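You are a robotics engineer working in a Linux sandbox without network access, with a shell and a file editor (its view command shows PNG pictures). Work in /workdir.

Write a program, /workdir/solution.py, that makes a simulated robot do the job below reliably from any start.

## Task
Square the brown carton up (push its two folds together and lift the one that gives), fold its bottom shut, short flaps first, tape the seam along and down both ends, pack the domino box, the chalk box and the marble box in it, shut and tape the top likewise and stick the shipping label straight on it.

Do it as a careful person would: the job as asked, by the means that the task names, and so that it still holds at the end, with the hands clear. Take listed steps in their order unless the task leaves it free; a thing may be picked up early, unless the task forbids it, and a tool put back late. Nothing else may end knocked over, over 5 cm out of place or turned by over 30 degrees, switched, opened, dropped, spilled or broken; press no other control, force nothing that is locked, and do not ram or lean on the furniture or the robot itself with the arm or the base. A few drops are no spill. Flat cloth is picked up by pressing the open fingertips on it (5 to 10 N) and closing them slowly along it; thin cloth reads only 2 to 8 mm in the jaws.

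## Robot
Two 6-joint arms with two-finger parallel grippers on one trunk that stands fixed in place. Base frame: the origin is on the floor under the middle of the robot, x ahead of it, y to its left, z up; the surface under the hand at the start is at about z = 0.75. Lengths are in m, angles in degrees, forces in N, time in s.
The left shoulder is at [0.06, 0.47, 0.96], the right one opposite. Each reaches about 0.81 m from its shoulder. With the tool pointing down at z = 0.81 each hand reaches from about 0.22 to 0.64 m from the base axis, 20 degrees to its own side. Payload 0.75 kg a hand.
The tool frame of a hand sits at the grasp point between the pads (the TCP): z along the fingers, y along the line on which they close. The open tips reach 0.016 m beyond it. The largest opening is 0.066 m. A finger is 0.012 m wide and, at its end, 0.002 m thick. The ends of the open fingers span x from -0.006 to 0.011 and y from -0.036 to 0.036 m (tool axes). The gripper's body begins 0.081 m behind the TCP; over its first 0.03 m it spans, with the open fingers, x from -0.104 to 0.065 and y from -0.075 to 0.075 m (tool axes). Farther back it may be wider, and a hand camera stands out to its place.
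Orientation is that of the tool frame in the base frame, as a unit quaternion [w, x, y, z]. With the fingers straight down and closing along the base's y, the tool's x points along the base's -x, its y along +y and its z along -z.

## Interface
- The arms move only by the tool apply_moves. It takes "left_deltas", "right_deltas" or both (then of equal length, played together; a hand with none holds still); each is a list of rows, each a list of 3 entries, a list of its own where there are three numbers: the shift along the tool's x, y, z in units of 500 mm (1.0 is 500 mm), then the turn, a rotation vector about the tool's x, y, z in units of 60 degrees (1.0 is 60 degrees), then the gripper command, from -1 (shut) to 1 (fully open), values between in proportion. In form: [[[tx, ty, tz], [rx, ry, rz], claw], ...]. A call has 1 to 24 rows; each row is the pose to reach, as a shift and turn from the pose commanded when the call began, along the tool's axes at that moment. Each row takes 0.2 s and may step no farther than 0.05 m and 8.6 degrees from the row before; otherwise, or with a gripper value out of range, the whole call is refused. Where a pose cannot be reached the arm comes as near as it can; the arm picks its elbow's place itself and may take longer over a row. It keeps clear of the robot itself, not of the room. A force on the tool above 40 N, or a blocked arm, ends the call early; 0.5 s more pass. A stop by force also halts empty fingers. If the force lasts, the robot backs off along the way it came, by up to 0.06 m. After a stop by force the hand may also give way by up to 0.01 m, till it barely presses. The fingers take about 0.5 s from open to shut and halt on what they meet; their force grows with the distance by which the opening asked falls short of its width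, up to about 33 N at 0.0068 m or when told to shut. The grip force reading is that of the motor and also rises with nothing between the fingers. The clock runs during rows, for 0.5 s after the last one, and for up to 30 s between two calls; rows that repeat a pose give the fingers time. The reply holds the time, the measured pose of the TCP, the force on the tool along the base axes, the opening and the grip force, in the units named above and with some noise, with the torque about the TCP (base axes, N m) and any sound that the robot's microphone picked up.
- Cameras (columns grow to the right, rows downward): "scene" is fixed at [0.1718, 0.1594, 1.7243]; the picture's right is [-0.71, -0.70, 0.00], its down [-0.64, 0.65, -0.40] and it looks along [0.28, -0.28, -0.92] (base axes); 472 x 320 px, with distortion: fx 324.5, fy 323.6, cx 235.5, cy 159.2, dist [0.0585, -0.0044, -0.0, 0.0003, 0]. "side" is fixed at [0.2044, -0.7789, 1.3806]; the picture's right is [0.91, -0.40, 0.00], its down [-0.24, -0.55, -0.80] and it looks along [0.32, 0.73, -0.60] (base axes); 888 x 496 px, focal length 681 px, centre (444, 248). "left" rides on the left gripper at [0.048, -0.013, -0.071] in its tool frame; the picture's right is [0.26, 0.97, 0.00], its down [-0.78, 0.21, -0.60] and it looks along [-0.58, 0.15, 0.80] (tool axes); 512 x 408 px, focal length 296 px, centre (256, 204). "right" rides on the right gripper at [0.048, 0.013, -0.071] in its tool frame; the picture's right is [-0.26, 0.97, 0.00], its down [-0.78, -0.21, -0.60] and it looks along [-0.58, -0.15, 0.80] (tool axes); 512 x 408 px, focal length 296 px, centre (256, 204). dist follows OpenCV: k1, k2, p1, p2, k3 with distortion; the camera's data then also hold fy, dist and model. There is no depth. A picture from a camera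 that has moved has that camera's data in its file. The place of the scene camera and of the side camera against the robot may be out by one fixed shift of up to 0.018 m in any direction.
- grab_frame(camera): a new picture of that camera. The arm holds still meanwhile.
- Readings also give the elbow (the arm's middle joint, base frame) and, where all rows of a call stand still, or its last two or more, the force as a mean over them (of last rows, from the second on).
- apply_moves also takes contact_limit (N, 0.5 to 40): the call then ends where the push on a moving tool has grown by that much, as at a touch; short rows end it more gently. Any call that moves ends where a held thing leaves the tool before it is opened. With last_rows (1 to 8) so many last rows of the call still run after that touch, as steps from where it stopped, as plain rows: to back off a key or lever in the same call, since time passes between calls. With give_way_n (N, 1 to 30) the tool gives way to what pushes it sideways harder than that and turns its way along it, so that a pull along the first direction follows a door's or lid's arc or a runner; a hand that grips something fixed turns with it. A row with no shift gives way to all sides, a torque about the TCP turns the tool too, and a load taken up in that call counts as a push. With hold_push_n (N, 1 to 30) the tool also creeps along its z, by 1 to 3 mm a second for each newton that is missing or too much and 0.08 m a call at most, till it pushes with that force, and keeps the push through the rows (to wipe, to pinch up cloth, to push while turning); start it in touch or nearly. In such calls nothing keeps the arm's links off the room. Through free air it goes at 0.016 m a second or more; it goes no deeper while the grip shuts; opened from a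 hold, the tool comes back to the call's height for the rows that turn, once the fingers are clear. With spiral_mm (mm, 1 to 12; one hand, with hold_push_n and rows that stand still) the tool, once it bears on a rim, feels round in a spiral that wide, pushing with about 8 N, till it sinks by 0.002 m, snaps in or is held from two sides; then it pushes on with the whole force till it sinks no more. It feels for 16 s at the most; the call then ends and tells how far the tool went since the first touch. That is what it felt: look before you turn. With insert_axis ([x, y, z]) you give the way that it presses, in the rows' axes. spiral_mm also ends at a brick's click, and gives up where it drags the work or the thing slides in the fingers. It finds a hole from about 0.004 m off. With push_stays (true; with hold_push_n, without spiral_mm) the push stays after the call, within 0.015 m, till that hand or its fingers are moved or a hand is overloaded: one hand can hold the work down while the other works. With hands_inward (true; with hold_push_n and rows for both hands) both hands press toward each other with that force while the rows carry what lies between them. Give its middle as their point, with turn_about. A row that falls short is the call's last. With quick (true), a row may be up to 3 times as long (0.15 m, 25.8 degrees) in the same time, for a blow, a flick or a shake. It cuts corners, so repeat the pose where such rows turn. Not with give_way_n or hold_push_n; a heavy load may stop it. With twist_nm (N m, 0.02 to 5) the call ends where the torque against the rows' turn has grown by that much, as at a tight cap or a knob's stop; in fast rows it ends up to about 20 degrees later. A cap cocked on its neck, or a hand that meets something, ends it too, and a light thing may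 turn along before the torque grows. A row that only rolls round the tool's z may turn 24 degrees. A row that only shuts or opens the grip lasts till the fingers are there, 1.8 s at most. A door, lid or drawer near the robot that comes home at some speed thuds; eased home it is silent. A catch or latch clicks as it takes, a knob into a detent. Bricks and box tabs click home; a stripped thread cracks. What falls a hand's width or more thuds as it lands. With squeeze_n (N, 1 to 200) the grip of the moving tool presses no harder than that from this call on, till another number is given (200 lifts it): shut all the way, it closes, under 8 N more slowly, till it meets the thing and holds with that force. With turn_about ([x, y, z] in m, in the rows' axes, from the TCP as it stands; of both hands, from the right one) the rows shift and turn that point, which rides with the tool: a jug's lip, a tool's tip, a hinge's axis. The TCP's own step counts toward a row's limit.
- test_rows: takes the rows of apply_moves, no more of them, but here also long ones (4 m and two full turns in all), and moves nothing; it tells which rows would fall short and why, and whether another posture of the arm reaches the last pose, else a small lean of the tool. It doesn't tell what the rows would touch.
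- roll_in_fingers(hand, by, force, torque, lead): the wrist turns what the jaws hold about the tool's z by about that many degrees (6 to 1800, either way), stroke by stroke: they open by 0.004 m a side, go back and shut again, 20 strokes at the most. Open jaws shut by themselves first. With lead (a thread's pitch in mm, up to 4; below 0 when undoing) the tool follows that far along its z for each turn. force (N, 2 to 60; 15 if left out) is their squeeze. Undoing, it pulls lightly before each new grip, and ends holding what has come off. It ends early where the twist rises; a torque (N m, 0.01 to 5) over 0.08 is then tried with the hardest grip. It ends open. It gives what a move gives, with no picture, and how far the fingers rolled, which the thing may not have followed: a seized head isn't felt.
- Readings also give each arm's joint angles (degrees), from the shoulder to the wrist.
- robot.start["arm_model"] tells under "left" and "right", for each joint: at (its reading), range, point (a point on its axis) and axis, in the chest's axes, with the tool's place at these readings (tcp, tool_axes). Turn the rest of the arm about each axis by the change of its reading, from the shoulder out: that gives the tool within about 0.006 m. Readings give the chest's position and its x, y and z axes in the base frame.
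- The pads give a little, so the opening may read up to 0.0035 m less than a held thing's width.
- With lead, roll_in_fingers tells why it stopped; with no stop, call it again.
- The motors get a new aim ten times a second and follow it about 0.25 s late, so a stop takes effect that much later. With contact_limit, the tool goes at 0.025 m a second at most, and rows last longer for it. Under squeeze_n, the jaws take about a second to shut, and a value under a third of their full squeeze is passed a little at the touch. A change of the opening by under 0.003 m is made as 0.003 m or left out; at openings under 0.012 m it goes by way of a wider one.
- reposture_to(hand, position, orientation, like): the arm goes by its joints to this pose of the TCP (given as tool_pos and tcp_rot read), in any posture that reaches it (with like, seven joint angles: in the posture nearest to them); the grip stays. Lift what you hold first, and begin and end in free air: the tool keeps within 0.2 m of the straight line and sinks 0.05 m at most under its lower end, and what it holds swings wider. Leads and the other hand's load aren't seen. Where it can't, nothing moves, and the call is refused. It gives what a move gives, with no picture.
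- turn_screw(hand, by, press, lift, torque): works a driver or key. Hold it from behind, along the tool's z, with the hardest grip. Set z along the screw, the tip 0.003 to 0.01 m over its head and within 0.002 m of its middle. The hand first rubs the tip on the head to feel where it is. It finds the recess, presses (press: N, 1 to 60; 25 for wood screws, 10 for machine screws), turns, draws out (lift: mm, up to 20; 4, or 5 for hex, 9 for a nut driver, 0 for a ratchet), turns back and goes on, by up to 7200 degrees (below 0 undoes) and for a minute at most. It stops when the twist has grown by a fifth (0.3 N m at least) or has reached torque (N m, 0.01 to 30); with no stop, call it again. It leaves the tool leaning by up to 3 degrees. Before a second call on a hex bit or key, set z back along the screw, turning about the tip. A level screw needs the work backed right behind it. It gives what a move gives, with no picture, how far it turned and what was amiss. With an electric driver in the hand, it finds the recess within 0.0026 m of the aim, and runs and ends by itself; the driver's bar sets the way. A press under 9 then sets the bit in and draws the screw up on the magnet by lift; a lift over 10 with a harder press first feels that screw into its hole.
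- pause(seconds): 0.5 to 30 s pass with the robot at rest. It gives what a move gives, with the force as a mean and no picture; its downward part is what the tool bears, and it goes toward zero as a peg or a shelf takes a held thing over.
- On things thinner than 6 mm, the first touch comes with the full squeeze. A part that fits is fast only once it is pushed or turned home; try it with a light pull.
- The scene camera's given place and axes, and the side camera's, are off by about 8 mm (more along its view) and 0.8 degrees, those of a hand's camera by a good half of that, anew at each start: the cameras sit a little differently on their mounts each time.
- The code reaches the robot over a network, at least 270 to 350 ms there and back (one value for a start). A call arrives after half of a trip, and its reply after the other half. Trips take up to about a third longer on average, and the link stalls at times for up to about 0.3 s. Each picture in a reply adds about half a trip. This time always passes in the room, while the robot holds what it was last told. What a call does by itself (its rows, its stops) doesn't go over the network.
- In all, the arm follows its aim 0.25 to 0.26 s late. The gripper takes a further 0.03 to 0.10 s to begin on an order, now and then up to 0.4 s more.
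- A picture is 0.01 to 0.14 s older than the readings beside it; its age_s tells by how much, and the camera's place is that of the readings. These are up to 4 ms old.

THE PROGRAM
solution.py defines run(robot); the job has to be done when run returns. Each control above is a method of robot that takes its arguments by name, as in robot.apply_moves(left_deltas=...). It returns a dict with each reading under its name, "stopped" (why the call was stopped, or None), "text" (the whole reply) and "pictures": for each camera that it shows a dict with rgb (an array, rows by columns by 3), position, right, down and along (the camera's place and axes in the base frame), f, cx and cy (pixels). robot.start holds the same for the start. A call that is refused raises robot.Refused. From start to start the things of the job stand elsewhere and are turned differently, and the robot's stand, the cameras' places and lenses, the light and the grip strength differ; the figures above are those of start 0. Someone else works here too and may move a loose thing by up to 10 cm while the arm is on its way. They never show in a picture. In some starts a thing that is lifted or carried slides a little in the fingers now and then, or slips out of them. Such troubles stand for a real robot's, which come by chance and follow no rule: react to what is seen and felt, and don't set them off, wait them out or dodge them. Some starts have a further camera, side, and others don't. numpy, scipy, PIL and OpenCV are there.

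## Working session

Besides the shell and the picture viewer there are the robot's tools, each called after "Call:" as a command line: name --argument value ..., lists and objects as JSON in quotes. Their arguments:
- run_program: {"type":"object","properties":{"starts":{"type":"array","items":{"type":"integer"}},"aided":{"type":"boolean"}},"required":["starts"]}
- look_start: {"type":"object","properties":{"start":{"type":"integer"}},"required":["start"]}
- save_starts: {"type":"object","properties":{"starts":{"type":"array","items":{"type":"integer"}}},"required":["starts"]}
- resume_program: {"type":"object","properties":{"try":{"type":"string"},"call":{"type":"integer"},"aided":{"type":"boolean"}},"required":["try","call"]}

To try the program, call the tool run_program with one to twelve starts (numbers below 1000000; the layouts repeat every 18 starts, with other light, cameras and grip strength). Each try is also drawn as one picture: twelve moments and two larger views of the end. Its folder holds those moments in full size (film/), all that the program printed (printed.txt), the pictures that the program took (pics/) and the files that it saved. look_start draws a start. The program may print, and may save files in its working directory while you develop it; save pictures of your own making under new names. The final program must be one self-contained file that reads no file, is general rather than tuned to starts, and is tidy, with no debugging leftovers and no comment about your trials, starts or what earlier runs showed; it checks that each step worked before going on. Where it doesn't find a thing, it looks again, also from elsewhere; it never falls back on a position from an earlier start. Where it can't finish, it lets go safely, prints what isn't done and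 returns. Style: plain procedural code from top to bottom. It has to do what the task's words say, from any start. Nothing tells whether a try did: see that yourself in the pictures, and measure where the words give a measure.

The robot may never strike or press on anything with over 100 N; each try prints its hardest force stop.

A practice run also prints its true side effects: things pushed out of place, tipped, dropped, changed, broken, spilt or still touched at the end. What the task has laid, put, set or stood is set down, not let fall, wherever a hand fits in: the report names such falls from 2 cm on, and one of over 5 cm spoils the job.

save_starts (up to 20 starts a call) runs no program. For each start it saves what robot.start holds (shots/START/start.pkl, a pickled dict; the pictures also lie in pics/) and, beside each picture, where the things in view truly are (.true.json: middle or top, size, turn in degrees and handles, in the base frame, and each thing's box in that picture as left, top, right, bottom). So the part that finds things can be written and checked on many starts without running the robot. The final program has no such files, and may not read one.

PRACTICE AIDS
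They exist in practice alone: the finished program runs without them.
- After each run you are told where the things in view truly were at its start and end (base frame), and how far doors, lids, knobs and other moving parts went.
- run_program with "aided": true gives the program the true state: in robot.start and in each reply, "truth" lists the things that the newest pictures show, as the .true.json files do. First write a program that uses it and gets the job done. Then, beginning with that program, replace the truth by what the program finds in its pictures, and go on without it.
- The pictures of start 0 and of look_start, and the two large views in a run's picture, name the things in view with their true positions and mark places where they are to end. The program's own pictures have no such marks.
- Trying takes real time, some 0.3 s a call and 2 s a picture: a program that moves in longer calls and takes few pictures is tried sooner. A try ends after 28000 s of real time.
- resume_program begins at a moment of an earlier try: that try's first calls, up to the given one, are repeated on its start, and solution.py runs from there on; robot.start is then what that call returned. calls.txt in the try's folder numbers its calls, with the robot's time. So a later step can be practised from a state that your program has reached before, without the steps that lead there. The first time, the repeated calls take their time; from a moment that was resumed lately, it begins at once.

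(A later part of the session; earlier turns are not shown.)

```bash
cd /workdir; sed -n 1,50p src/b_calib.py; cat src/f_look.py src/g_square.py
```

```text
# ---------------------------------------------------------------- cameras and their calibration

SURVEY = {
    'left': [[67, 0, 110, -21, 75, 52], [67, -5, 112, -21, 53, 111], [38, 30, 58, 7, 93, 89],
             [0, 19, 117, 78, 80, 24], [33, 6, 128, 97, 45, 23], [-9, 8, 131, 79, 69, -12],
             [38, 29, 65, 18, 89, -50], [18, 15, 82, 14, 88, -94], [72, 0, 109, -34, 90, -26]],
    'right': [[39, 21, 68, 5, 102, 79], [56, 8, 102, -24, 70, 96], [53, -16, 121, 26, 43, 61],
              [72, 6, 117, -42, 93, 9], [71, 8, 119, -56, 70, -5], [24, 19, 83, 14, 80, -82],
              [37, 34, 45, 3, 115, -58], [-2, 26, 107, 72, 85, -4], [-19, -6, 133, 56, 65, 3]]}


def begin(robot):
    S.update(robot=robot, read=robot.start, table=0.75, things={}, heard='')
    for hand in HANDS:
        p, R = read_pose(hand)
        shot = robot.start['pictures'][hand]
        Rc = Rotation.from_matrix(np.column_stack([shot['right'], shot['down'], shot['along']])).as_matrix()
        S[hand] = dict(offset=np.zeros(6), friction=np.ones(6), grip=1.0,
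                       mount=(R.T @ (shot['position'] - p), R.T @ Rc))
    for hand in HANDS:
        empty(hand)
        sync(hand)


def camera_pose(hand, q, mount):
    p, R = forward(hand, q)
    return p + R @ mount[0], R @ mount[1]


def picture(hand):
    """A picture from a hand, with its camera's calibrated place."""
    shot = call('grab_frame', camera=hand)['pictures'][hand]
    return situated(dict(rgb=np.asarray(shot['rgb'], np.uint8), f=shot['f'], c=np.array([shot['cx'], shot['cy']]) - 0.5,
                         hand=hand, q=read_joints(hand), other=read_joints(OTHER[hand]), gap=gap(hand)))


def situated(shot):
    """Add to a picture where its camera was and which parts of the robot stand in its view."""
    hand, other = shot['hand'], OTHER[shot['hand']]
    q = shot['q'] + S[hand]['offset']
    shot['p'], shot['R'] = camera_pose(hand, q, S[hand]['mount'])
    shot['tool'] = p, R = forward(hand, q)
    finger = np.vstack([FINGER, FINGER_ROOT]) + [0, shot['gap'] / 2, 0]
    elbow, wrist, p2, R2 = links(other, shot['other'] + S[other]['offset'])
    ball = 0.05 * np.vstack([np.eye(3), -np.eye(3)])
    points = p2 + gripper_points(0.05) @ R2.T
    shot['masks'] = [p + finger @ R.T, p + finger * [1, -1, 1] @ R.T, points[:2 * len(FINGER)], points[2 * len(FINGER):],
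                     np.vstack([wrist + ball, elbow + ball])]


# ---------------------------------------------------------------- looking

def look(hand, points, far=0.3, lean=30, side=None):
    """A picture of points from about `far`, `lean` degrees from straight above them, if given toward `side`."""
    other, boxes, middle = body(OTHER[hand], joints(OTHER[hand])), room(), points.mean(0)
    mount_p, mount_R = S[hand]['mount']
    options = []
    for slant in range(0, 81, 16):
        for azimuth in range(0, 360 if slant else 1, 30):
            way = heading(azimuth) * sind(slant) + Z * cosd(slant)
            sight = np.linspace(middle + way * 0.1, middle + way * far, 8)
            price = ((slant - lean) / 30) ** 2 + (0 if side is None else 2 * (1 - heading(azimuth) @ side))
            price += 3 * (apart((sight, np.zeros(8)), other) < 0.05) + 3 * (clearance((sight, 0), boxes) < 0.01)
            for roll, scale in product(range(0, 360, 30), (1, 0.8)):
                view = dict(S[hand]['view'], p=middle + way * far * scale, R=axes_zy(-way, heading(roll)) @ turn(X * -9))
                target = (*placed(view['p'], view['R'] @ mount_R.T, mount_p), 1.0)
                q = inverse(hand, *target[:2], near=S[hand]['aim'], margin=8)
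                if q is not None and apart(body(hand, q, 1.0), other) > 0.05:
                    missed = 1 - sample(view['free'], project(view, points)).mean()
                    options.append((price + 6 * missed + 2 * (1 - scale) + 0.1 * effort(q, S[hand]['aim']), target))
    _, way = choose(hand, options, lambda target: [target], boxes, 0.04)
    travel(hand, way[0], 1.0)
    return still_picture(hand)


def points_of(name):
    return shape_at(name)[0][:, 0]


def still_picture(hand):
    """A picture once the arm has come to rest."""
    call('pause', seconds=0.5)
    return picture(hand)


def nearer_hand(points):
    return 'left' if points[:, 1].mean() > -0.05 else 'right'


def find(name, shots=()):
    """Look for a box, the label or the gun: where it was last seen, wherever pictures hint at it, and all over the table."""
    def closer(x):
        points = model_of(name)(x)[0][:, 0]
        views = [look(nearer_hand(points), points, 0.33, 10), look(nearer_hand(points), points, 0.28, 25)]
        shots.extend(views)
        return locate(name, views)

    side, shots, tried = 1 - 2 * (name == 'gun'), list(shots), []
    if name in S['things']:
        shots.append(look(nearer_hand(points_of(name)), points_of(name), 0.33, 10))
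    for sign, (x, y) in product((side, -side), ((0.45, 0.35), (0.42, 0.08), (0.6, 0.12), (0.3, 0.3), (0.45, 0.6), (0.6, 0.35))):
        hint, strength, _ = likeliest(name, shots)
        if strength > 1.2 and all(norm(hint[:2] - other[:2]) > 0.02 for other in tried):
            tried.append(hint)
            if closer(hint):
                return
        points = np.array([[x, sign * y, S['table'] + 0.04]])
        shots.append(look(nearer_hand(points), points, 0.33, 10))
    raise Failed(f'the {name} was not found')


def find_large(name, shots, guess, yaws, steps, bare=0.0):
    """Find the flat carton or the stand by their edges, with more pictures if need be."""
    model = model_of(name)
    for hand in (*HANDS, None):
        places = edge_places(best_shots(shots, model(guess), 5), model, guess, yaws, 0.18, 5, bare)
        x, strength, total = best_fit(name, shots, places, steps)
        if strength > 0.8 and total > 150:
            S['things'][name] = x
            return
        if hand:
            shots = shots + [look(hand, model(guess)[0][::4, 0], 0.4)]
    raise Failed(f'the {name} was not found')


def survey():
    """Calibrate the arms and find all things of the job, and the bare part of the table."""
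    shots = calibrate()
    S['table'] += float(np.median([S['things'][name][2] - BOARD - S['table'] for name in TOPS if locate(name, shots)] or [0]))
    find_large('stand', shots, np.array([0.7, -0.15, S['table'], 0]), (-8, 0, 8), [0.001, 0.001, 0, 0.4])
    bare = (colour_map(shots, WOOD, S['table']) > 0.4) & (CELLS[..., 0] > S['things']['stand'][0] - TABLE_BEFORE_STAND)
    S['bare'] = cv2.distanceTransform(cv2.morphologyEx(bare.astype(np.uint8), cv2.MORPH_CLOSE, np.ones((3, 3))), cv2.DIST_L2, 3) * CELL
    find_large('carton', shots, np.r_[0.42, -0.18, S['table'] + 0.006, 90, 0, 90, 2, np.zeros(8)], range(48, 136, 6),
               [0.001, 0.001, 0, 0.3] + [0] * 11, 0.085)
    for name in TOPS:
        if name not in S['things']:
            find(name, shots)


def flap_angle(shots, x, k, angles):
    """The angle at which one flap of the carton agrees best with the pictures; in doubt the expected one."""
    steps, scores = [slopes(shot, 1.6) for shot in shots], []
    for angle in angles:
        blocks = moved((np.zeros(3), carton_blocks(np.r_[x[:k], angle, x[k + 1:]])), x[:3], carton_axes(x))[1]
        shape = block_edges(blocks[k - NEAR + 4]), blocks
        found = [edge_strength(shot, step, project(shot, shape[0][in_sight(shot, shape)])) for shot, step in zip(shots, steps)]
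        scores.append(sum((strength - 0.6 * seen).sum() for strength, seen in found))
    return angles[int(np.argmax(scores - 14 * ramp(np.abs(angles - x[k]), 3, 24)))]


def see_carton(hands=HANDS, flaps=(), shear=False, guesses=()):
    """Look at the carton and correct its place, the angles of the given flaps and, if asked, that of its walls."""
    model, x = model_of('carton'), S['things']['carton']
    points, hands = points_of('carton')[::6], [hand for hand in hands if idle(hand)]
    steps = np.r_[0.001, 0.001, 0.0004, 0.4, 0, 0, 0.6 * shear, [1.0 * (k in flaps) for k in range(NEAR, NEAR + 8)]]
    shots = [look(hand, points, 0.4, 32, unit([-0.3, -SIDE[hand], 0])) for hand in hands]
    if x[TILT] > 45:
        shots.append(look(hands[-1], points, 0.36, 60, -X))
    for side in (-X, None, None):
        places = [x, *guesses] + [place for guess in (x, *guesses) for place in edge_places(
            shots, model, guess, guess[YAW] + np.arange(-18, 19, 6), 0.12, 3 if guess is x else 1)]
        found = best_fit('carton', shots, places, steps)[0]
        for k in flaps:
            found[k] = flap_angle(shots, found, k, np.arange(-72, 112, 3))
        found, strength, total = refine(shots, model, found, steps, others_than('carton'), (1.6, 1.2, 0.9))
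        if strength > 0.9 and total > 100:
            S['things']['carton'] = found
            return shots
        shots.append(look(hands[len(shots) % len(hands)], points, 0.42, 10 * len(shots), side))
    raise Failed('the carton was not seen where it should be')


def still_there(name, hands):
    """Check from where the hands are that a thing has not moved, and correct its place. If it has, find it anew."""
    x, model, shots = S['things'][name], model_of(name), [still_picture(hand) for hand in hands]
    steps = np.r_[0.001, 0.001, 0, 0.4, np.zeros(len(x) - 4)]
    found, strength, _ = best_fit(name, shots, [x], steps)
    rival = best_fit(name, shots, edge_places(shots, model, x, x[YAW] + np.arange(-12, 13, 6), 0.1, 3), steps)[1]
    near = norm(found[:2] - x[:2]) < 0.008 and abs(found[YAW] - x[YAW]) < 5
    if near and strength > max(0.5 if name == 'carton' else 1.6, 0.85 * rival):
        S['things'][name] = found
        return True
    if name == 'carton':
        see_carton()
    else:
        find(name)
    return False


def approach(hand, options, poses_of):
    """Take a hand to the first pose of the option that suits its arm best; the earlier ones are preferred."""
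    option, way = choose(hand, [(0.15 * k, option) for k, option in enumerate(options)], poses_of, room('carton'))
    travel(hand, way[0], poses_of(option)[0][2])
    return option


def reach_for(name, hand, options, poses_of):
    """Take a hand to the first pose of the best (cost, option) pair that `options` gives, with the thing in its place."""
    doubt = True
    for tries in range(4):
        before = S['things'][name]
        option, way = choose(hand, options(), poses_of, room(name))
        make_room(hand, way)
        travel(hand, way[0], poses_of(option)[0][2])
        if not doubt or tries == 3 or still_there(name, HANDS if name == 'carton' else [hand]):
            return option
        doubt = norm(S['things'][name][:2] - before[:2]) > 0.006


# ---------------------------------------------------------------- squaring the carton up

CORNER = {'left': np.array([-0.003, 0, TIP]), 'right': np.array([0.008, 0, TIP])}      # the tips' edges that face each other
# Lean and slant at which the left tip stands on the table with its foremost corner between the carton's layers.
STANCES = ((16, 0), (17, 12), (18, 24), (20, 36))
GRASPS = [(16 * abs(aside) + 0.02 * slant, (aside, lean, slant)) for lean, slant in STANCES for aside in (0, 0.02, -0.02, 0.035)]


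def work_spot():
    """Where the carton is worked on: clear of the robot's base, and on the table in front of the stand."""
    return np.array([max(0.395, S['things']['stand'][0] - 0.335), -0.16, S['table']])


def lying(foot, yaw, angle):
    """The place of the carton that lies on the long wall whose middle is at `foot`."""
    middle = foot - heading(yaw) * WIDE * cosd(angle) + Z * (CARD + WIDE * sind(angle))
    return np.r_[middle, yaw, 0, 90, angle, np.zeros(8)]


def foot_of(x):
    return np.r_[(x[:3] + heading(x[YAW]) * WIDE * cosd(x[SHEAR]))[:2], S['table']]


def on_fold(hand, foot, yaw, angle, grasp, out=0.0, up=0.0, force=0.0, rock=0.0):
    """A hand's pose on its fold of the lying carton. The left one presses along the table, the right one toward it.

    At first the left tip stands on the table and meets the fold between its layers, while the right one leans over it."""
    u, (aside, lean, slant) = heading(yaw), grasp
    foot = foot - np.cross(u, Z) * aside
    if hand == 'left':
        lean += rock + (47 - lean) * ramp(angle, 45, 84)
        R = turn(u * -slant * ramp(angle, 84, 45)) @ axes_zx(-Z * cosd(lean) - u * sind(lean), u)
        point = foot + u * (LONG + out + 0.002 * ramp(angle, 40, 70)) + Z * (0.0026 + 0.003 * ramp(angle, 24, 34) + 0.005 * ramp(angle, 45, 84) + up)
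        return (*placed(point, R, CORNER[hand]), -1.0, -u * force - Z * 4 * ramp(angle, 30, 20) * (up == 0))
    part, wall = ramp(angle, 30, 70), Z * sind(angle) - u * cosd(angle)
    lean = 8 + 20 * part
    point = foot - u * (LONG + out + 0.009 * part) + wall * 2 * WIDE + Z * (0.001 * part - 0.001 + up)
    push = force * unit(u * LONG - wall * WIDE) - wall * force * ramp(angle, 60, 82) * ramp(angle, 160, 100)
    return (*placed(point, axes_zx(-u * sind(lean) - Z * cosd(lean), u), CORNER[hand]), claw(0.03), push)


def opening(x, angle, plan, **how):
    """Both hands' poses while the carton opens and is steered to the plan's goal, where it lies across the table."""
    goal, grasp = plan
    part = ramp(angle, max(x[SHEAR], 30), 80)
    yaw = x[YAW] + part * (90 - x[YAW])
    fold = (1 - part) * (foot_of(x) + heading(x[YAW]) * (LONG + 0.005)) + part * (goal + Y * LONG)
    return {hand: on_fold(hand, fold - heading(yaw) * LONG, yaw, angle, grasp, **how) for hand in HANDS}


def ready(x, plan, up):
    """Both hands' poses beside the folds."""
    return dict(left=opening(x, x[SHEAR], plan, up=up)['left'], right=opening(x, x[SHEAR], plan, up=up - 0.002, out=0.019)['right'])


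def come_to_folds(plans, poses_of):
    """Set both hands beside the folds. Gives that one of some (cost, plan) pairs whose further poses suit the arms best."""
    for tries in range(4):
        x, boxes, best = S['things']['carton'], room('carton', 'table'), (np.inf, None, None)
        for price, plan in sorted(plans(x), key=lambda pair: pair[0]):
            if price < best[0]:
                poses = [ready(x, plan, 0.07), ready(x, plan, 0), *poses_of(x, plan)]
                rated = {hand: rate(hand, [both[hand] for both in poses if hand in both], boxes, 0.012) for hand in HANDS}
                best = min(best, (price + rated['left'][0] + rated['right'][0], plan, rated), key=lambda entry: entry[0])
        _, plan, rated = best
        check(plan, 'the hands cannot get at the folds of the carton')
        for hand in HANDS:
            travel(hand, rated[hand][1][0], ready(x, plan, 0)[hand][2])
        if tries == 3 or still_there('carton', HANDS):
            break
    move(**ready(S['things']['carton'], plan, 0.012), step=0.02)
    move(**ready(S['things']['carton'], plan, 0), step=0.003, hold=1)
    return plan


def leave_folds(yaw):
    """Ease the push of both hands and take them outward and up, from wherever they stand."""
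    for far, up, step in ((0.003, 0.001, 0.001), (0.01, 0.005, 0.005), (0.008, 0.06, 0.03)):
        move(**{hand: shifted(aim(hand), Z * up - SIDE[hand] * heading(yaw) * far) for hand in HANDS}, step=step)


def flat_spot(bother):
    """The place for the flat carton at which the left hand gets best at its fold, if it is worth the bother of sliding."""
    def cost(place):
        ends = place[:3] + np.array(list(product((-0.185, 0.185), (0, 0.12), [0]))) @ about_z(place[YAW]).T
        stance = min(price + rate('left', [on_fold('left', foot_of(place), place[YAW], 2, grasp, rock=rock) for rock in (-3, 6)], boxes)[0]
                     for price, grasp in GRASPS)
        return stance + 5 * ramp(bare_round(ends).min(), 0.025, 0) ** 2 + (place is not x) * (bother + 6 * norm(place[:2] - x[:2]))

    x, boxes = S['things']['carton'], room('carton', 'table')
    return min([x] + [np.r_[work_spot()[0] + far, x[1] + aside, x[2], 90, x[PITCH:]]
                      for far in (-0.025, 0, 0.025) for aside in np.arange(-0.05, 0.031, 0.01)], key=cost)


def slide_flat(goal):
    """Hold the flat carton lightly by its folds and slide it to the goal."""
    plans = [(price + lean / 30, (goal[:3], (aside, lean, slant))) for price, (aside, _, slant) in GRASPS for lean in (0, 6, 12, 20)]
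    plan = come_to_folds(lambda x: plans, lambda x, plan: [ready(goal, plan, 0)])
    x = S['things']['carton']
    move(**opening(x, 2.6, plan, force=1), step=0.003, hold=1)
    move(**opening(x, 4, plan, force=7), step=0.003, hold=1)
    sweep(lambda part: opening(x + (goal - x) * part, 4, plan, force=7), 0, 1, 0.06, hold=1)
    S['things']['carton'] = np.r_[goal[:3] + Y * 0.006, goal[YAW:]]
    leave_folds(90)


def fold_distance(angle):
    return 2 * norm(X * LONG + heading(angle) * WIDE)


def tip_distance():
    left, right = (pose(hand)[0] + pose(hand)[1] @ CORNER[hand] for hand in HANDS)
    return norm(left - right)


def folds_give(x, plan, most):
    """Push the folds together, tip the left fingers over and lift the right fold. Whether the walls then part."""
    def spare(angle, force, rock, step):
        moved = move(**opening(x, angle, plan, force=force, rock=rock), step=step, hold=1)
        return tip_distance() - fold_distance(angle) if moved else np.nan

    if not all(-0.005 < spare(angle, force, 0, 0.003) < 0.016 for angle, force in ((2.6, 1), (4, 6), (6, 10), (7, 14), (8, 17))):
        return False
    first = spare(8, most, most - 13, 0.004) - 0.0015
    return all(-0.009 < spare(angle, force, rock, 0.003) - first < 0.0035 for angle, force, rock in ((15, 16, 4), (22, 14, 2), (28, 14, 0)))


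def at_wall(foot, yaw, angle, aside, lean=50, out=0.002):
    """The left hand as a stop that keeps the lying carton from sliding, so high that the left wall can lean over it."""
    u = heading(yaw)
    point = foot + u * (LONG + CARD / sind(angle) + out) - np.cross(u, Z) * aside + (Z * sind(angle) - u * cosd(angle)) * 0.062
    return (*placed(point + Z * 0.002, axes_zx(-Z * cosd(lean) - u * sind(lean), u), CORNER['left']), -1.0)


def leave_wall(yaw):
    back = shifted(aim('left'), -aim('left')[1][:, 2] * 0.045)
    follow(left=between(aim('left'), back, 4) + between(back, shifted(back, heading(yaw) * 0.04 + Z * 0.13), 4))


def open_carton(tries):
    """Push the folds together, lift the right one and take it on past square."""
    def plans(x):
        for far, aside in product((0, -0.03), (0, 0.025, -0.025, 0.05, -0.05)):
            goal = np.array([work_spot()[0] + 0.025 + far, (x[1] + work_spot()[1]) / 2 + aside, S['table']])
            bent = model_of('carton')(lying(goal, 90, 135))[0].mean(1)
            crowded = 6 * ramp(clearance((bent, 0), room('carton', 'table')), 0.03, -0.01) ** 2 + 8 * np.hypot(far, aside)
            yield from ((crowded + price, (goal, grasp)) for price, grasp in GRASPS)

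    def poses_of(x, plan):
        return [opening(x, x[SHEAR], plan, rock=6), *(opening(x, angle, plan) for angle in (30, 45, 60, 72, 84)),
                dict(left=at_wall(plan[0], 90, 108, plan[1][0]), right=opening(x, 122, plan)['right'])]

    def bent(angle, force=7.5, **how):
        return dict(right=on_fold('right', plan[0], 90, angle, plan[1], force=force, **how))

    spot = flat_spot(-0.8 if tries == 1 else 0.8)
    if spot is not S['things']['carton'] and spot[SHEAR] < 10:
        slide_flat(spot)
    plan = come_to_folds(plans, poses_of)
    x = S['things']['carton']
    if x[SHEAR] > 10:
        move(**opening(x, x[SHEAR], plan, force=3), step=0.003, hold=1)
    elif not folds_give(x, plan, min(20 + tries, 23)):
        return leave_folds(x[YAW])
    if not sweep(lambda angle: opening(x, angle, plan, force=14 - 8 * ramp(angle, 35, 80)), max(28, x[SHEAR]), 84, 3, hold=1):
        return leave_folds(x[YAW])
    S['things']['carton'] = lying(plan[0], 90, 72)
    shift('left', Y * 0.002 + Z * 0.012, step=0.004)
    move(left=at_wall(plan[0], 90, 84, plan[1][0]), step=0.008, hold=1)
    sweep(lambda angle: dict(bent(angle), left=at_wall(plan[0], 90, angle, plan[1][0])), 84, 108, 3, hold=1)
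    leave_wall(90)
    sweep(bent, 108, 122, 3, hold=1)
    call('pause', seconds=4)
    sweep(lambda a: bent(a, 6 * ramp(a, 75, 122), up=0.012 * ramp(a, 110, 80), out=0.012 * ramp(a, 95, 65)), 122, 60, 5)
    shift('right', Z * 0.07)


def on_top_fold(x, angle, sense, force=0.0, out=0.0, up=0.0):
    """The right hand astride the upper fold of the lying carton: one tip on its top, the other on its right wall."""
    u, high = heading(x[YAW]), 2 * WIDE * sind(angle) + CARD - 0.0125
    point = foot_of(x) - u * (LONG + CARD / sind(angle) + high * cosd(angle) / sind(angle) + out) + Z * (CARD + high + up)
    push = force * (u * 0.3 * ramp(angle, x[SHEAR], 100) * ramp(angle, 135, 105) - Z * np.interp(angle, (70, 92), (0.4, 1)))
    return (*placed(point, axes_zy(u * sind(18) - Z * cosd(18), u * sense), (0.0025, -0.02 * sense, TIP)), claw(0.04), push)


def overbend(goal):
    """Bend the walls on past square and hold them there, so that they spring back to square."""
    def poses_of(sense):
        x = S['things']['carton']
        return [on_top_fold(x, x[SHEAR], sense, 0, 0.012, 0.06)] + [on_top_fold(x, angle, sense) for angle in (x[SHEAR], 110, goal)]

    def stop(angle, stance, out=0.004):
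        return at_wall(foot_of(x), x[YAW], angle, *stance, out)

    def bent(angle):
        return on_top_fold(x, angle, sense, 8 * ramp(angle, x[SHEAR] - 6, x[SHEAR] + 10))

    sense = reach_for('carton', 'right', lambda: [(0, 1), (0, -1)], poses_of)
    x = S['things']['carton']
    stance = approach('left', [(aside, lean) for lean in (50, 60, 70) for aside in (0, -0.02, 0.02, 0.036)], lambda stance: [
        shifted(stop(x[SHEAR], stance, 0.02), Z * 0.05), stop(x[SHEAR], stance), stop(106, stance)])
    move(left=stop(x[SHEAR], stance, 0.012), right=on_top_fold(x, x[SHEAR], sense, 0, 0.012, 0.008), step=0.02)
    move(left=stop(x[SHEAR], stance), right=on_top_fold(x, x[SHEAR], sense, 0, 0.006), step=0.004)
    bending = sweep(lambda angle: dict(left=stop(angle, stance), right=bent(angle)), x[SHEAR], 106, 3.5, hold=1)
    leave_wall(x[YAW])
    if bending and sweep(lambda angle: dict(right=bent(angle)), 106, goal, 3.5, hold=1):
        call('pause', seconds=8)
        sweep(lambda angle: dict(right=on_top_fold(x, angle, sense, 6 * ramp(angle, goal - 35, goal), 0.008 * ramp(angle, 105, 90),
                                                   0.006 * ramp(angle, 115, 95))), goal, 88, 4)
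        S['things']['carton'] = lying(foot_of(x), x[YAW], 90)
    shift('right', Z * 0.06)


def square_up():
    goal = 138
    for tries in range(9):
        if S['things']['carton'][SHEAR] < 55:
            open_carton(tries)
        else:
            overbend(goal)
            goal += 3
        x = S['things']['carton']
        see_carton(shear=True, guesses=[lying(foot_of(x), x[YAW], angle) for angle in (2, 20, 38, 56, 74, 92)])
        x = S['things']['carton']
        if x[SHEAR] > 84:
            return
        S['things']['carton'] = lying(foot_of(x), x[YAW], x[SHEAR] if x[SHEAR] > 8 else 2)
    raise Failed('the carton does not come square')
```

```bash
cd /workdir; cat src/h_turn.py src/i_fold.py src/y_job.py src/z_run.py
```

```text
# ---------------------------------------------------------------- turning the carton

WORK_YAW = -22      # the heading of the seam at the work spot
PIVOT = np.array([0.055, 0, -0.035])        # where the hands squeeze the carton to tumble it, in its axes


def upright(closed):
    """The place of the carton at the work spot, with an open end up and the other one open or closed."""
    height = HIGH + (0.002 if closed else FLAP)
    return np.r_[work_spot() + Z * height, WORK_YAW, 0, 0, 90, np.zeros(4), np.full(4, 90 * closed)]


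def carton_points(x):
    """Points on the carton's edges, in its own axes."""
    return shape_of(carton_blocks(x))[0][:, 0]


def carrying(x, goal, axes, lift):
    """The carton's middle and axes on a low way to the goal, where it has the given axes."""
    points, spin = carton_points(x), turn_of(axes @ carton_axes(x).T)
    parts = np.linspace(0, 1, int(max(norm(spin) / 6.5, norm(goal[:2] - x[:2]) / (0.008 + lift / 3))) + 2)[1:]
    way = []
    for part, up in [(0, 0.3), (0, 0.65), *((f, 1) for f in (0, *parts)), (1, 0.65), (1, 0.35), (1, 0.15), (1, -0.03)]:
        R = turn(spin * part) @ carton_axes(x)
        way.append((np.r_[x[:2] + part * (goal[:2] - x[:2]), S['table'] + up * lift - (points @ R[2]).min()], R))
    return way


def carry_carton(goal, lift):
    """Pinch a flap of the carton's working end and stand the carton at the goal. False if it was lost on the way."""
    def pinch(k, side, sense):
        centre, R, _ = carton_blocks(S['things']['carton'])[4 + k - NEAR]
        return centre + R[:, 2] * (FLAP / 2 - 0.018), axes_zy(R[:, 1] * sind(side) - R[:, 2] * cosd(side), R[:, 0] * sense)

    def poses_of(option, every=4):
        x, (p, R) = S['things']['carton'], pinch(*option[1:4])
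        at, axes = x[:3] + carton_axes(x) @ p, carton_axes(x) @ R
        axes = axes_zy(axes[:, 2] - Z * option[4], axes[:, 1])
        way = carrying(x, goal, about_z(goal[YAW] + option[0]), lift)
        held = [(c + K @ p, K @ R, -1.0) for c, K in way[::-every][::-1]]
        return [backed((at, axes), 0.06), (at, axes, claw(0.04)), *held, backed(held[-1], 0.05)]

    def options():
        x, found = S['things']['carton'], []
        points, blocks = carton_points(x), carton_blocks(x)
        for half in (0, 180):
            way = carrying(x, goal, about_z(goal[YAW] + half), lift)
            crowded = 6 * ramp(min(clearance((c + points @ K.T, 0), room('carton', 'table')) for c, K in way), 0.03, -0.01) ** 2
            for k, side, sense, dip in product(range(NEAR if lift else LEFT, RIGHT + 1), (0, 25, -25), (1, -1), (0, 0.14)):
                p, R = pinch(k, side, sense)
                free = clearance((p + gripper_points(0.04) @ R.T, 0), blocks[:4 + k - NEAR] + blocks[5 + k - NEAR:])
                if free > 0.008 and (carton_axes(x) @ p)[2] > 0.04 and x[k] < 50:
                    found.append((crowded + len(way) / 20 + dip, (half, k, side, sense, dip)))
        return found

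    poses = poses_of(reach_for('carton', 'right', options, poses_of), 1)
    move(right=poses[0])
    move(right=poses[1], step=0.015, hold=1)
    set_grip('right', -1, hold=4, squeeze_n=200)
    held = 0.001 < gap('right') < 0.008 and carry('right', poses[2:-1])
    set_grip('right', claw(0.03))
    move(right=backed(aim('right'), 0.05))
    return held


def stands_at(goal):
    x = S['things']['carton']
    return abs(x[PITCH]) + abs(x[TILT]) < 1 and norm(x[:2] - goal[:2]) < 0.015 and abs(x[YAW] - goal[YAW]) < 7


def stand_carton(goal, lift=0.035):
    """Stand the carton at the goal with its working end up. Without a lift it slides there."""
    for _ in range(4):
        if stands_at(goal):
            return
        before = S['things']['carton']
        held = carry_carton(goal, lift)
        S['things']['carton'] = np.r_[goal[:SHEAR], before[SHEAR:]]
        see_carton(flaps=(NEAR, FAR, LEFT, RIGHT), shear=True, guesses=[] if held else [before])
    check(stands_at(goal), 'the carton does not stand where it is to be worked on')


def stand_on_flaps():
    """Stand the squared carton at the work spot with the end up that faced the robot: its bottom."""
    x = S['things']['carton']
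    S['things']['carton'] = np.r_[x[:3], x[YAW] - 180, 0, 90, 180 - x[SHEAR], np.zeros(8)]
    stand_carton(upright(False))


def tumbling(x, part, lift):
    """The place of the carton that stood upside down at x, while it tumbles on to its far end."""
    place = np.r_[x[:3], x[YAW] * (1 - part), 90 * part - 180, x[TILT:]]
    pivot = (1 - part) * (x[:3] + carton_axes(x) @ PIVOT) + part * (work_spot() + [0.075, 0.03, 0])
    place[:2] = (pivot - carton_axes(place) @ PIVOT)[:2]
    place[2] = S['table'] + lift - (carton_points(x) @ carton_axes(place)[2]).min()
    return place


def squeezing(x, out=0.0, force=9.0):
    """Both hands on the long walls of the carton at x: the open left one turns with it, the shut right one is its pivot."""
    w, pivot = heading(x[YAW] + 90), x[:3] + carton_axes(x) @ PIVOT
    axes = dict(left=carton_axes(x) @ axes_zx(-Y, Z), right=axes_zx(w * cosd(8) - Z * sind(8), -Z))
    return {hand: (*placed(pivot - SIDE[hand] * w * (WIDE + CARD + out), axes[hand], (0.002, 0, TIP + 0.001)),
                   -SIDE[hand], SIDE[hand] * w * force) for hand in HANDS}


def tumble():
    """Squeeze the carton between the hands and lay it on its far end."""
    def beside(part, up):
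        return {hand: shifted(target, Z * up) for hand, target in squeezing(tumbling(x, part, 0), 0.03).items()}

    x = S['things']['carton']
    for hand in HANDS:
        approach(hand, [hand], lambda hand: [beside(0, 0.05)[hand]] + [squeezing(tumbling(x, f, 0.02))[hand] for f in (0, 0.3, 0.6, 1)])
    move(**squeezing(x, 0.02, 0))
    move(**squeezing(x, 0, 0), step=0.006)
    move(**squeezing(x), step=0.0006, hold=1)
    follow(**{hand: between(aim(hand), squeezing(tumbling(x, 0, 0.02))[hand], 4) for hand in HANDS})
    sweep(lambda part: squeezing(tumbling(x, part, 0.02)), 0, 1, 0.055)
    S['things']['carton'] = tumbling(x, 1, 0)
    move(**squeezing(tumbling(x, 1, -0.002)), step=0.005, hold=1)
    move(**squeezing(tumbling(x, 1, -0.002), 0.003, 0), step=0.001)
    move(**beside(1, 0))
    move(**beside(1, 0.06))


def turn_over(goal):
    """Turn the carton with its shut bottom over and stand it at the goal."""
    x = S['things']['carton']
    S['things']['carton'] = np.r_[x[:3], x[YAW], -180, 0, 180 - x[SHEAR], np.zeros(4), np.full(4, 90)]
    for _ in range(3):
        before = S['things']['carton']
        tumble()
        see_carton(guesses=[before])
        if S['things']['carton'][PITCH] > -135:
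            return stand_carton(goal)
    raise Failed('the carton does not turn over')


# ---------------------------------------------------------------- folding the flaps

FLANK = np.array([0.0075, 0, TIP])      # the lower edge of the fingertips of a leaning hand


def seam():
    """The upright carton's middle, the way along its seam toward the robot, and the way across it to the left."""
    x = S['things']['carton']
    return x[:3], -heading(x[YAW]), heading(x[YAW] + 90)


def outward(k):
    return heading(S['things']['carton'][YAW] + (180, 0, 90, -90)[k - NEAR])


def on_flap(k, angle, far, off=0.002):
    """The point `far` from the fold of a flap that stands at `angle`, and `off` outside its middle plane."""
    out = outward(k)
    hinge = seam()[0] + (out * (WIDE + CARD / 2) + Z * HIGH if k >= LEFT else out * (LONG + CARD / 2) + Z * (HIGH - CARD))
    return hinge + (Z * cosd(angle) - out * sind(angle)) * far + (out * cosd(angle) + Z * sind(angle)) * off


def leaning(near, left):
    """The direction of fingers whose hand leans by these angles toward the carton's near end and to its left."""
    _, t, w = seam()
    return unit(-t * np.tan(np.radians(near)) - w * np.tan(np.radians(left)) - Z)


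def note_flaps(**angles):
    for k, name in enumerate(('near', 'far', 'left', 'right'), NEAR):
        S['things']['carton'][k] = angles.get(name, S['things']['carton'][k])


def on_short_flaps(angle, left=0, sense=1):
    """The lower finger of the left hand on the near flap, and the far finger of the right hand on the far flap.

    They bear with their pads, for the carton would slip off the bare fingers and fall flat again."""
    _, t, w = seam()
    push = {k: -(outward(k) * cosd(angle) + Z * sind(angle)) * 3 * ramp(angle, 0, 30) for k in (NEAR, FAR)}
    width = np.interp(angle, (55, 85), (0.036, 0.012))
    near = placed(on_flap(NEAR, angle, 0.056 - 0.016 * ramp(angle, 50, 100)) + w * 0.018, axes_zy(leaning(46, left), Z * sense),
                  (0.0025, -sense * (width / 2 + 0.002 * ramp(angle, 40, 60)), TIP))
    far = placed(on_flap(FAR, angle, 0.056) + w * 0.018, axes_zy(leaning(-8 - 12 * ramp(angle, 20, 90), -15), t), (0.0025, -0.033, TIP))
    return dict(left=(*near, claw(width), push[NEAR]), right=(*far, 1.0, push[FAR]))


def astride(near, left, up, force=0.0):
    """The open right hand with the tip of its near finger at this place over the middle of the carton's top."""
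    middle, t, w = seam()
    point = middle + t * near + w * left + Z * (HIGH + up)
    return (*placed(point, axes_zy(leaning(-20, -15), t), (0.0025, 0.034, TIP)), 1.0, -Z * force)


def on_edge(k, angle, near, azimuth, lean, force):
    """A shut hand that bears down on the edge of a long flap with the flank of its fingers, from that flap's side.

    The fingers do not slip there, whereas the carton would slide away from a push on the flap's face."""
    t = seam()[1]
    R = axes_zx(-(outward(k) * cosd(azimuth) + t * sind(azimuth)) * sind(lean) - Z * cosd(lean), -Z)
    return (*placed(on_flap(k, angle, FLAP) + t * near, R, FLANK + [0.0066, 0, -0.022]), -1.0, force)


def on_long_flap(k, angle, azimuth):
    """The left hand folding the left flap, or the right hand folding the right one till its tips are on the left one."""
    force = -np.interp(angle, (-25, 0), (2.5, 5)) * (Z + outward(k) * 0.3 * ramp(angle, 70, 45))
    if k == LEFT:
        return on_edge(k, angle, 0.087, azimuth, 90 - 14 * ramp(angle, 45, 70), force)
    return on_edge(k, angle, -0.045, azimuth, 90 - 33 * ramp(angle, 30, 78), force - Z * 3 * ramp(angle, 72, 84))


def pressing(near, left, R, width=0.0):
    """A hand with these axes that presses on the carton's top at this place from its middle."""
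    middle, t, w = seam()
    return (*placed(middle + t * near + w * left + Z * (HIGH + 0.002), R, FLANK), claw(width), -Z * 12)


def from_left(azimuths, leans):
    """Axes of the left hand leaning to the left, and turned by an azimuth toward the carton's near end."""
    _, t, w = seam()
    return [axes_zx(-(w * cosd(a) + t * sind(a)) * sind(lean) - Z * cosd(lean), -Z) for a, lean in product(azimuths, leans)]


def check_bearing(hand):
    """A hand that presses on the carton sinks far if it has missed it, and stays high if something is in the way."""
    check(abs(pose(hand)[0][2] - aim(hand)[0][2]) < 0.008, f'the {hand} hand does not bear on the carton as it should')


def set_on(hand, target):
    """Lower a hand from above on to what it is to press, and press."""
    move(**{hand: shifted(target, Z * 0.008)}, step=0.02)
    move(**{hand: target[:3]}, step=0.004)
    move(**{hand: target}, hold=2)
    check_bearing(hand)


def press(hand, targets):
    """Bring a hand over the target that suits it best and press there."""
    set_on(hand, approach(hand, targets, lambda target: [shifted(target, Z * 0.045), target]))


def lift_off(hand, by=Z * 0.045):
    """Ease a hand's push and take it away."""
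    follow(**{hand: between(aim(hand), shifted(aim(hand), Z * 0.012), 4) + between(shifted(aim(hand), Z * 0.012), shifted(aim(hand), by), 4)})


def fold_short_flaps():
    """Fold both short flaps in, and keep them down with the right hand."""
    first = min(-15, *S['things']['carton'][NEAR:LEFT] - 12)
    approach('right', [0], lambda _: [shifted(on_short_flaps(first)['right'], Z * 0.04), astride(0.047, 0.01, 0)])
    how = approach('left', list(product((0, 12, 24), (1, -1))), lambda how: [
        shifted(on_short_flaps(first, *how)['left'], Z * 0.04 + seam()[1] * 0.035), *(on_short_flaps(a, *how)['left'] for a in (50, 100))])
    move(**on_short_flaps(first, *how), step=0.02)
    sweep(lambda angle: on_short_flaps(angle, *how), first, 100, 4.5, hold=1)
    for _ in range(3):
        if pose('left')[0][2] > aim('left')[0][2] + 0.004:
            shift('left', 0 * Z, S['left']['push'] - Z * 2, hold=2)
    move(right=astride(0.03, 0.014, 0.0025, 3), step=0.005)
    move(right=astride(0.047, 0.01, -0.0145, 5.5), step=0.005, hold=1)
    note_flaps(near=90, far=90)
    shift('left', Z * 0.09 + seam()[1] * 0.07)


def fold_long_flap(hand, k, azimuths, goal):
    """Set a hand on a long flap and fold it to an angle. Gives the function for that hand's further poses."""
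    first = S['things']['carton'][k]
    azimuth = approach(hand, azimuths, lambda azimuth: [shifted(on_long_flap(k, first, azimuth), Z * 0.04)]
                       + [on_long_flap(k, angle, azimuth) for angle in (first, 45, 70, 85)])

    def poses_at(angle):
        return {hand: on_long_flap(k, angle, azimuth)}

    set_on(hand, poses_at(first)[hand])
    sweep(poses_at, first, goal, 4, hold=1)
    check_bearing(hand)
    return poses_at


def hold_seam():
    """Press on both long flaps with the left hand, near the carton's near end."""
    press('left', [pressing(0.068, 0, R, 0.036 / abs(R[:, 1] @ seam()[2])) for R in from_left((55, 70, 42), (45, 35, 55))])


def fold_long_flaps():
    """Fold the left flap and then the right one over the short ones. The hands take turns in holding them down."""
    w = seam()[2]
    poses_at = fold_long_flap('left', LEFT, (33, 20, 8), 42)
    move(right=astride(0.045, 0.002, 0.01), step=0.006)
    move(right=astride(0.03, -0.004, 0.06), step=0.012)
    move(right=astride(0, -0.02, 0.12))
    sweep(poses_at, 42, 86, 4, hold=1)
    note_flaps(left=90)
    press('right', [pressing(-0.055, 0.035, axes_zy(leaning(-6, left), w)) for left in (0, -8)])
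    lift_off('left')
    press('left', [pressing(0.045, 0.03, R) for R in from_left((25, 12, 38), (48, 40))])
    lift_off('right')
    fold_long_flap('right', RIGHT, (0, -15, 15), 84)
    note_flaps(right=90)
    lift_off('left')
    hold_seam()
    lift_off('right')


# ---------------------------------------------------------------- the job

def close_bottom():
    stand_on_flaps()
    close_end()


def fill():
    turn_over(pack_spot())
    flare_flaps()
    pack()


def close_top():
    stand_carton(upright(True), 0)
    close_end()


STEPS = (('finding the things', survey), ('squaring the carton up', square_up), ('shutting and taping the bottom', close_bottom),
         ('packing the boxes', fill), ('shutting and taping the top', close_top), ('sticking the label on', stick_label))


def let_go(hand):
    """Set down what a hand still holds, and take the hand clear."""
    if S[hand]['load'] is not None:
        p, R = pose(hand)
        shift(hand, Z * (S['table'] - (p + S[hand]['load'] @ R.T)[:, 2].min()), step=0.01, contact_limit=8)
        set_grip(hand, claw(gap(hand) + 0.012), hold=3)
        empty(hand)
    if pose(hand)[0][2] < S['table'] + 0.23:
        lift_off(hand, Z * 0.06)
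    park(hand)


def run(robot):
    begin(robot)
    for k, (_, step) in enumerate(STEPS):
        try:
            step()
        except Exception as trouble:
            print(f'Not done: {"; ".join(name for name, _ in STEPS[k:])}. Reason: {trouble}.')
            break
    else:
        print('The carton is packed, taped and labelled.')
    for hand in HANDS:
        try:
            let_go(hand)
        except Exception as trouble:
            print(f'The {hand} hand stays where it is: {trouble}.')
```

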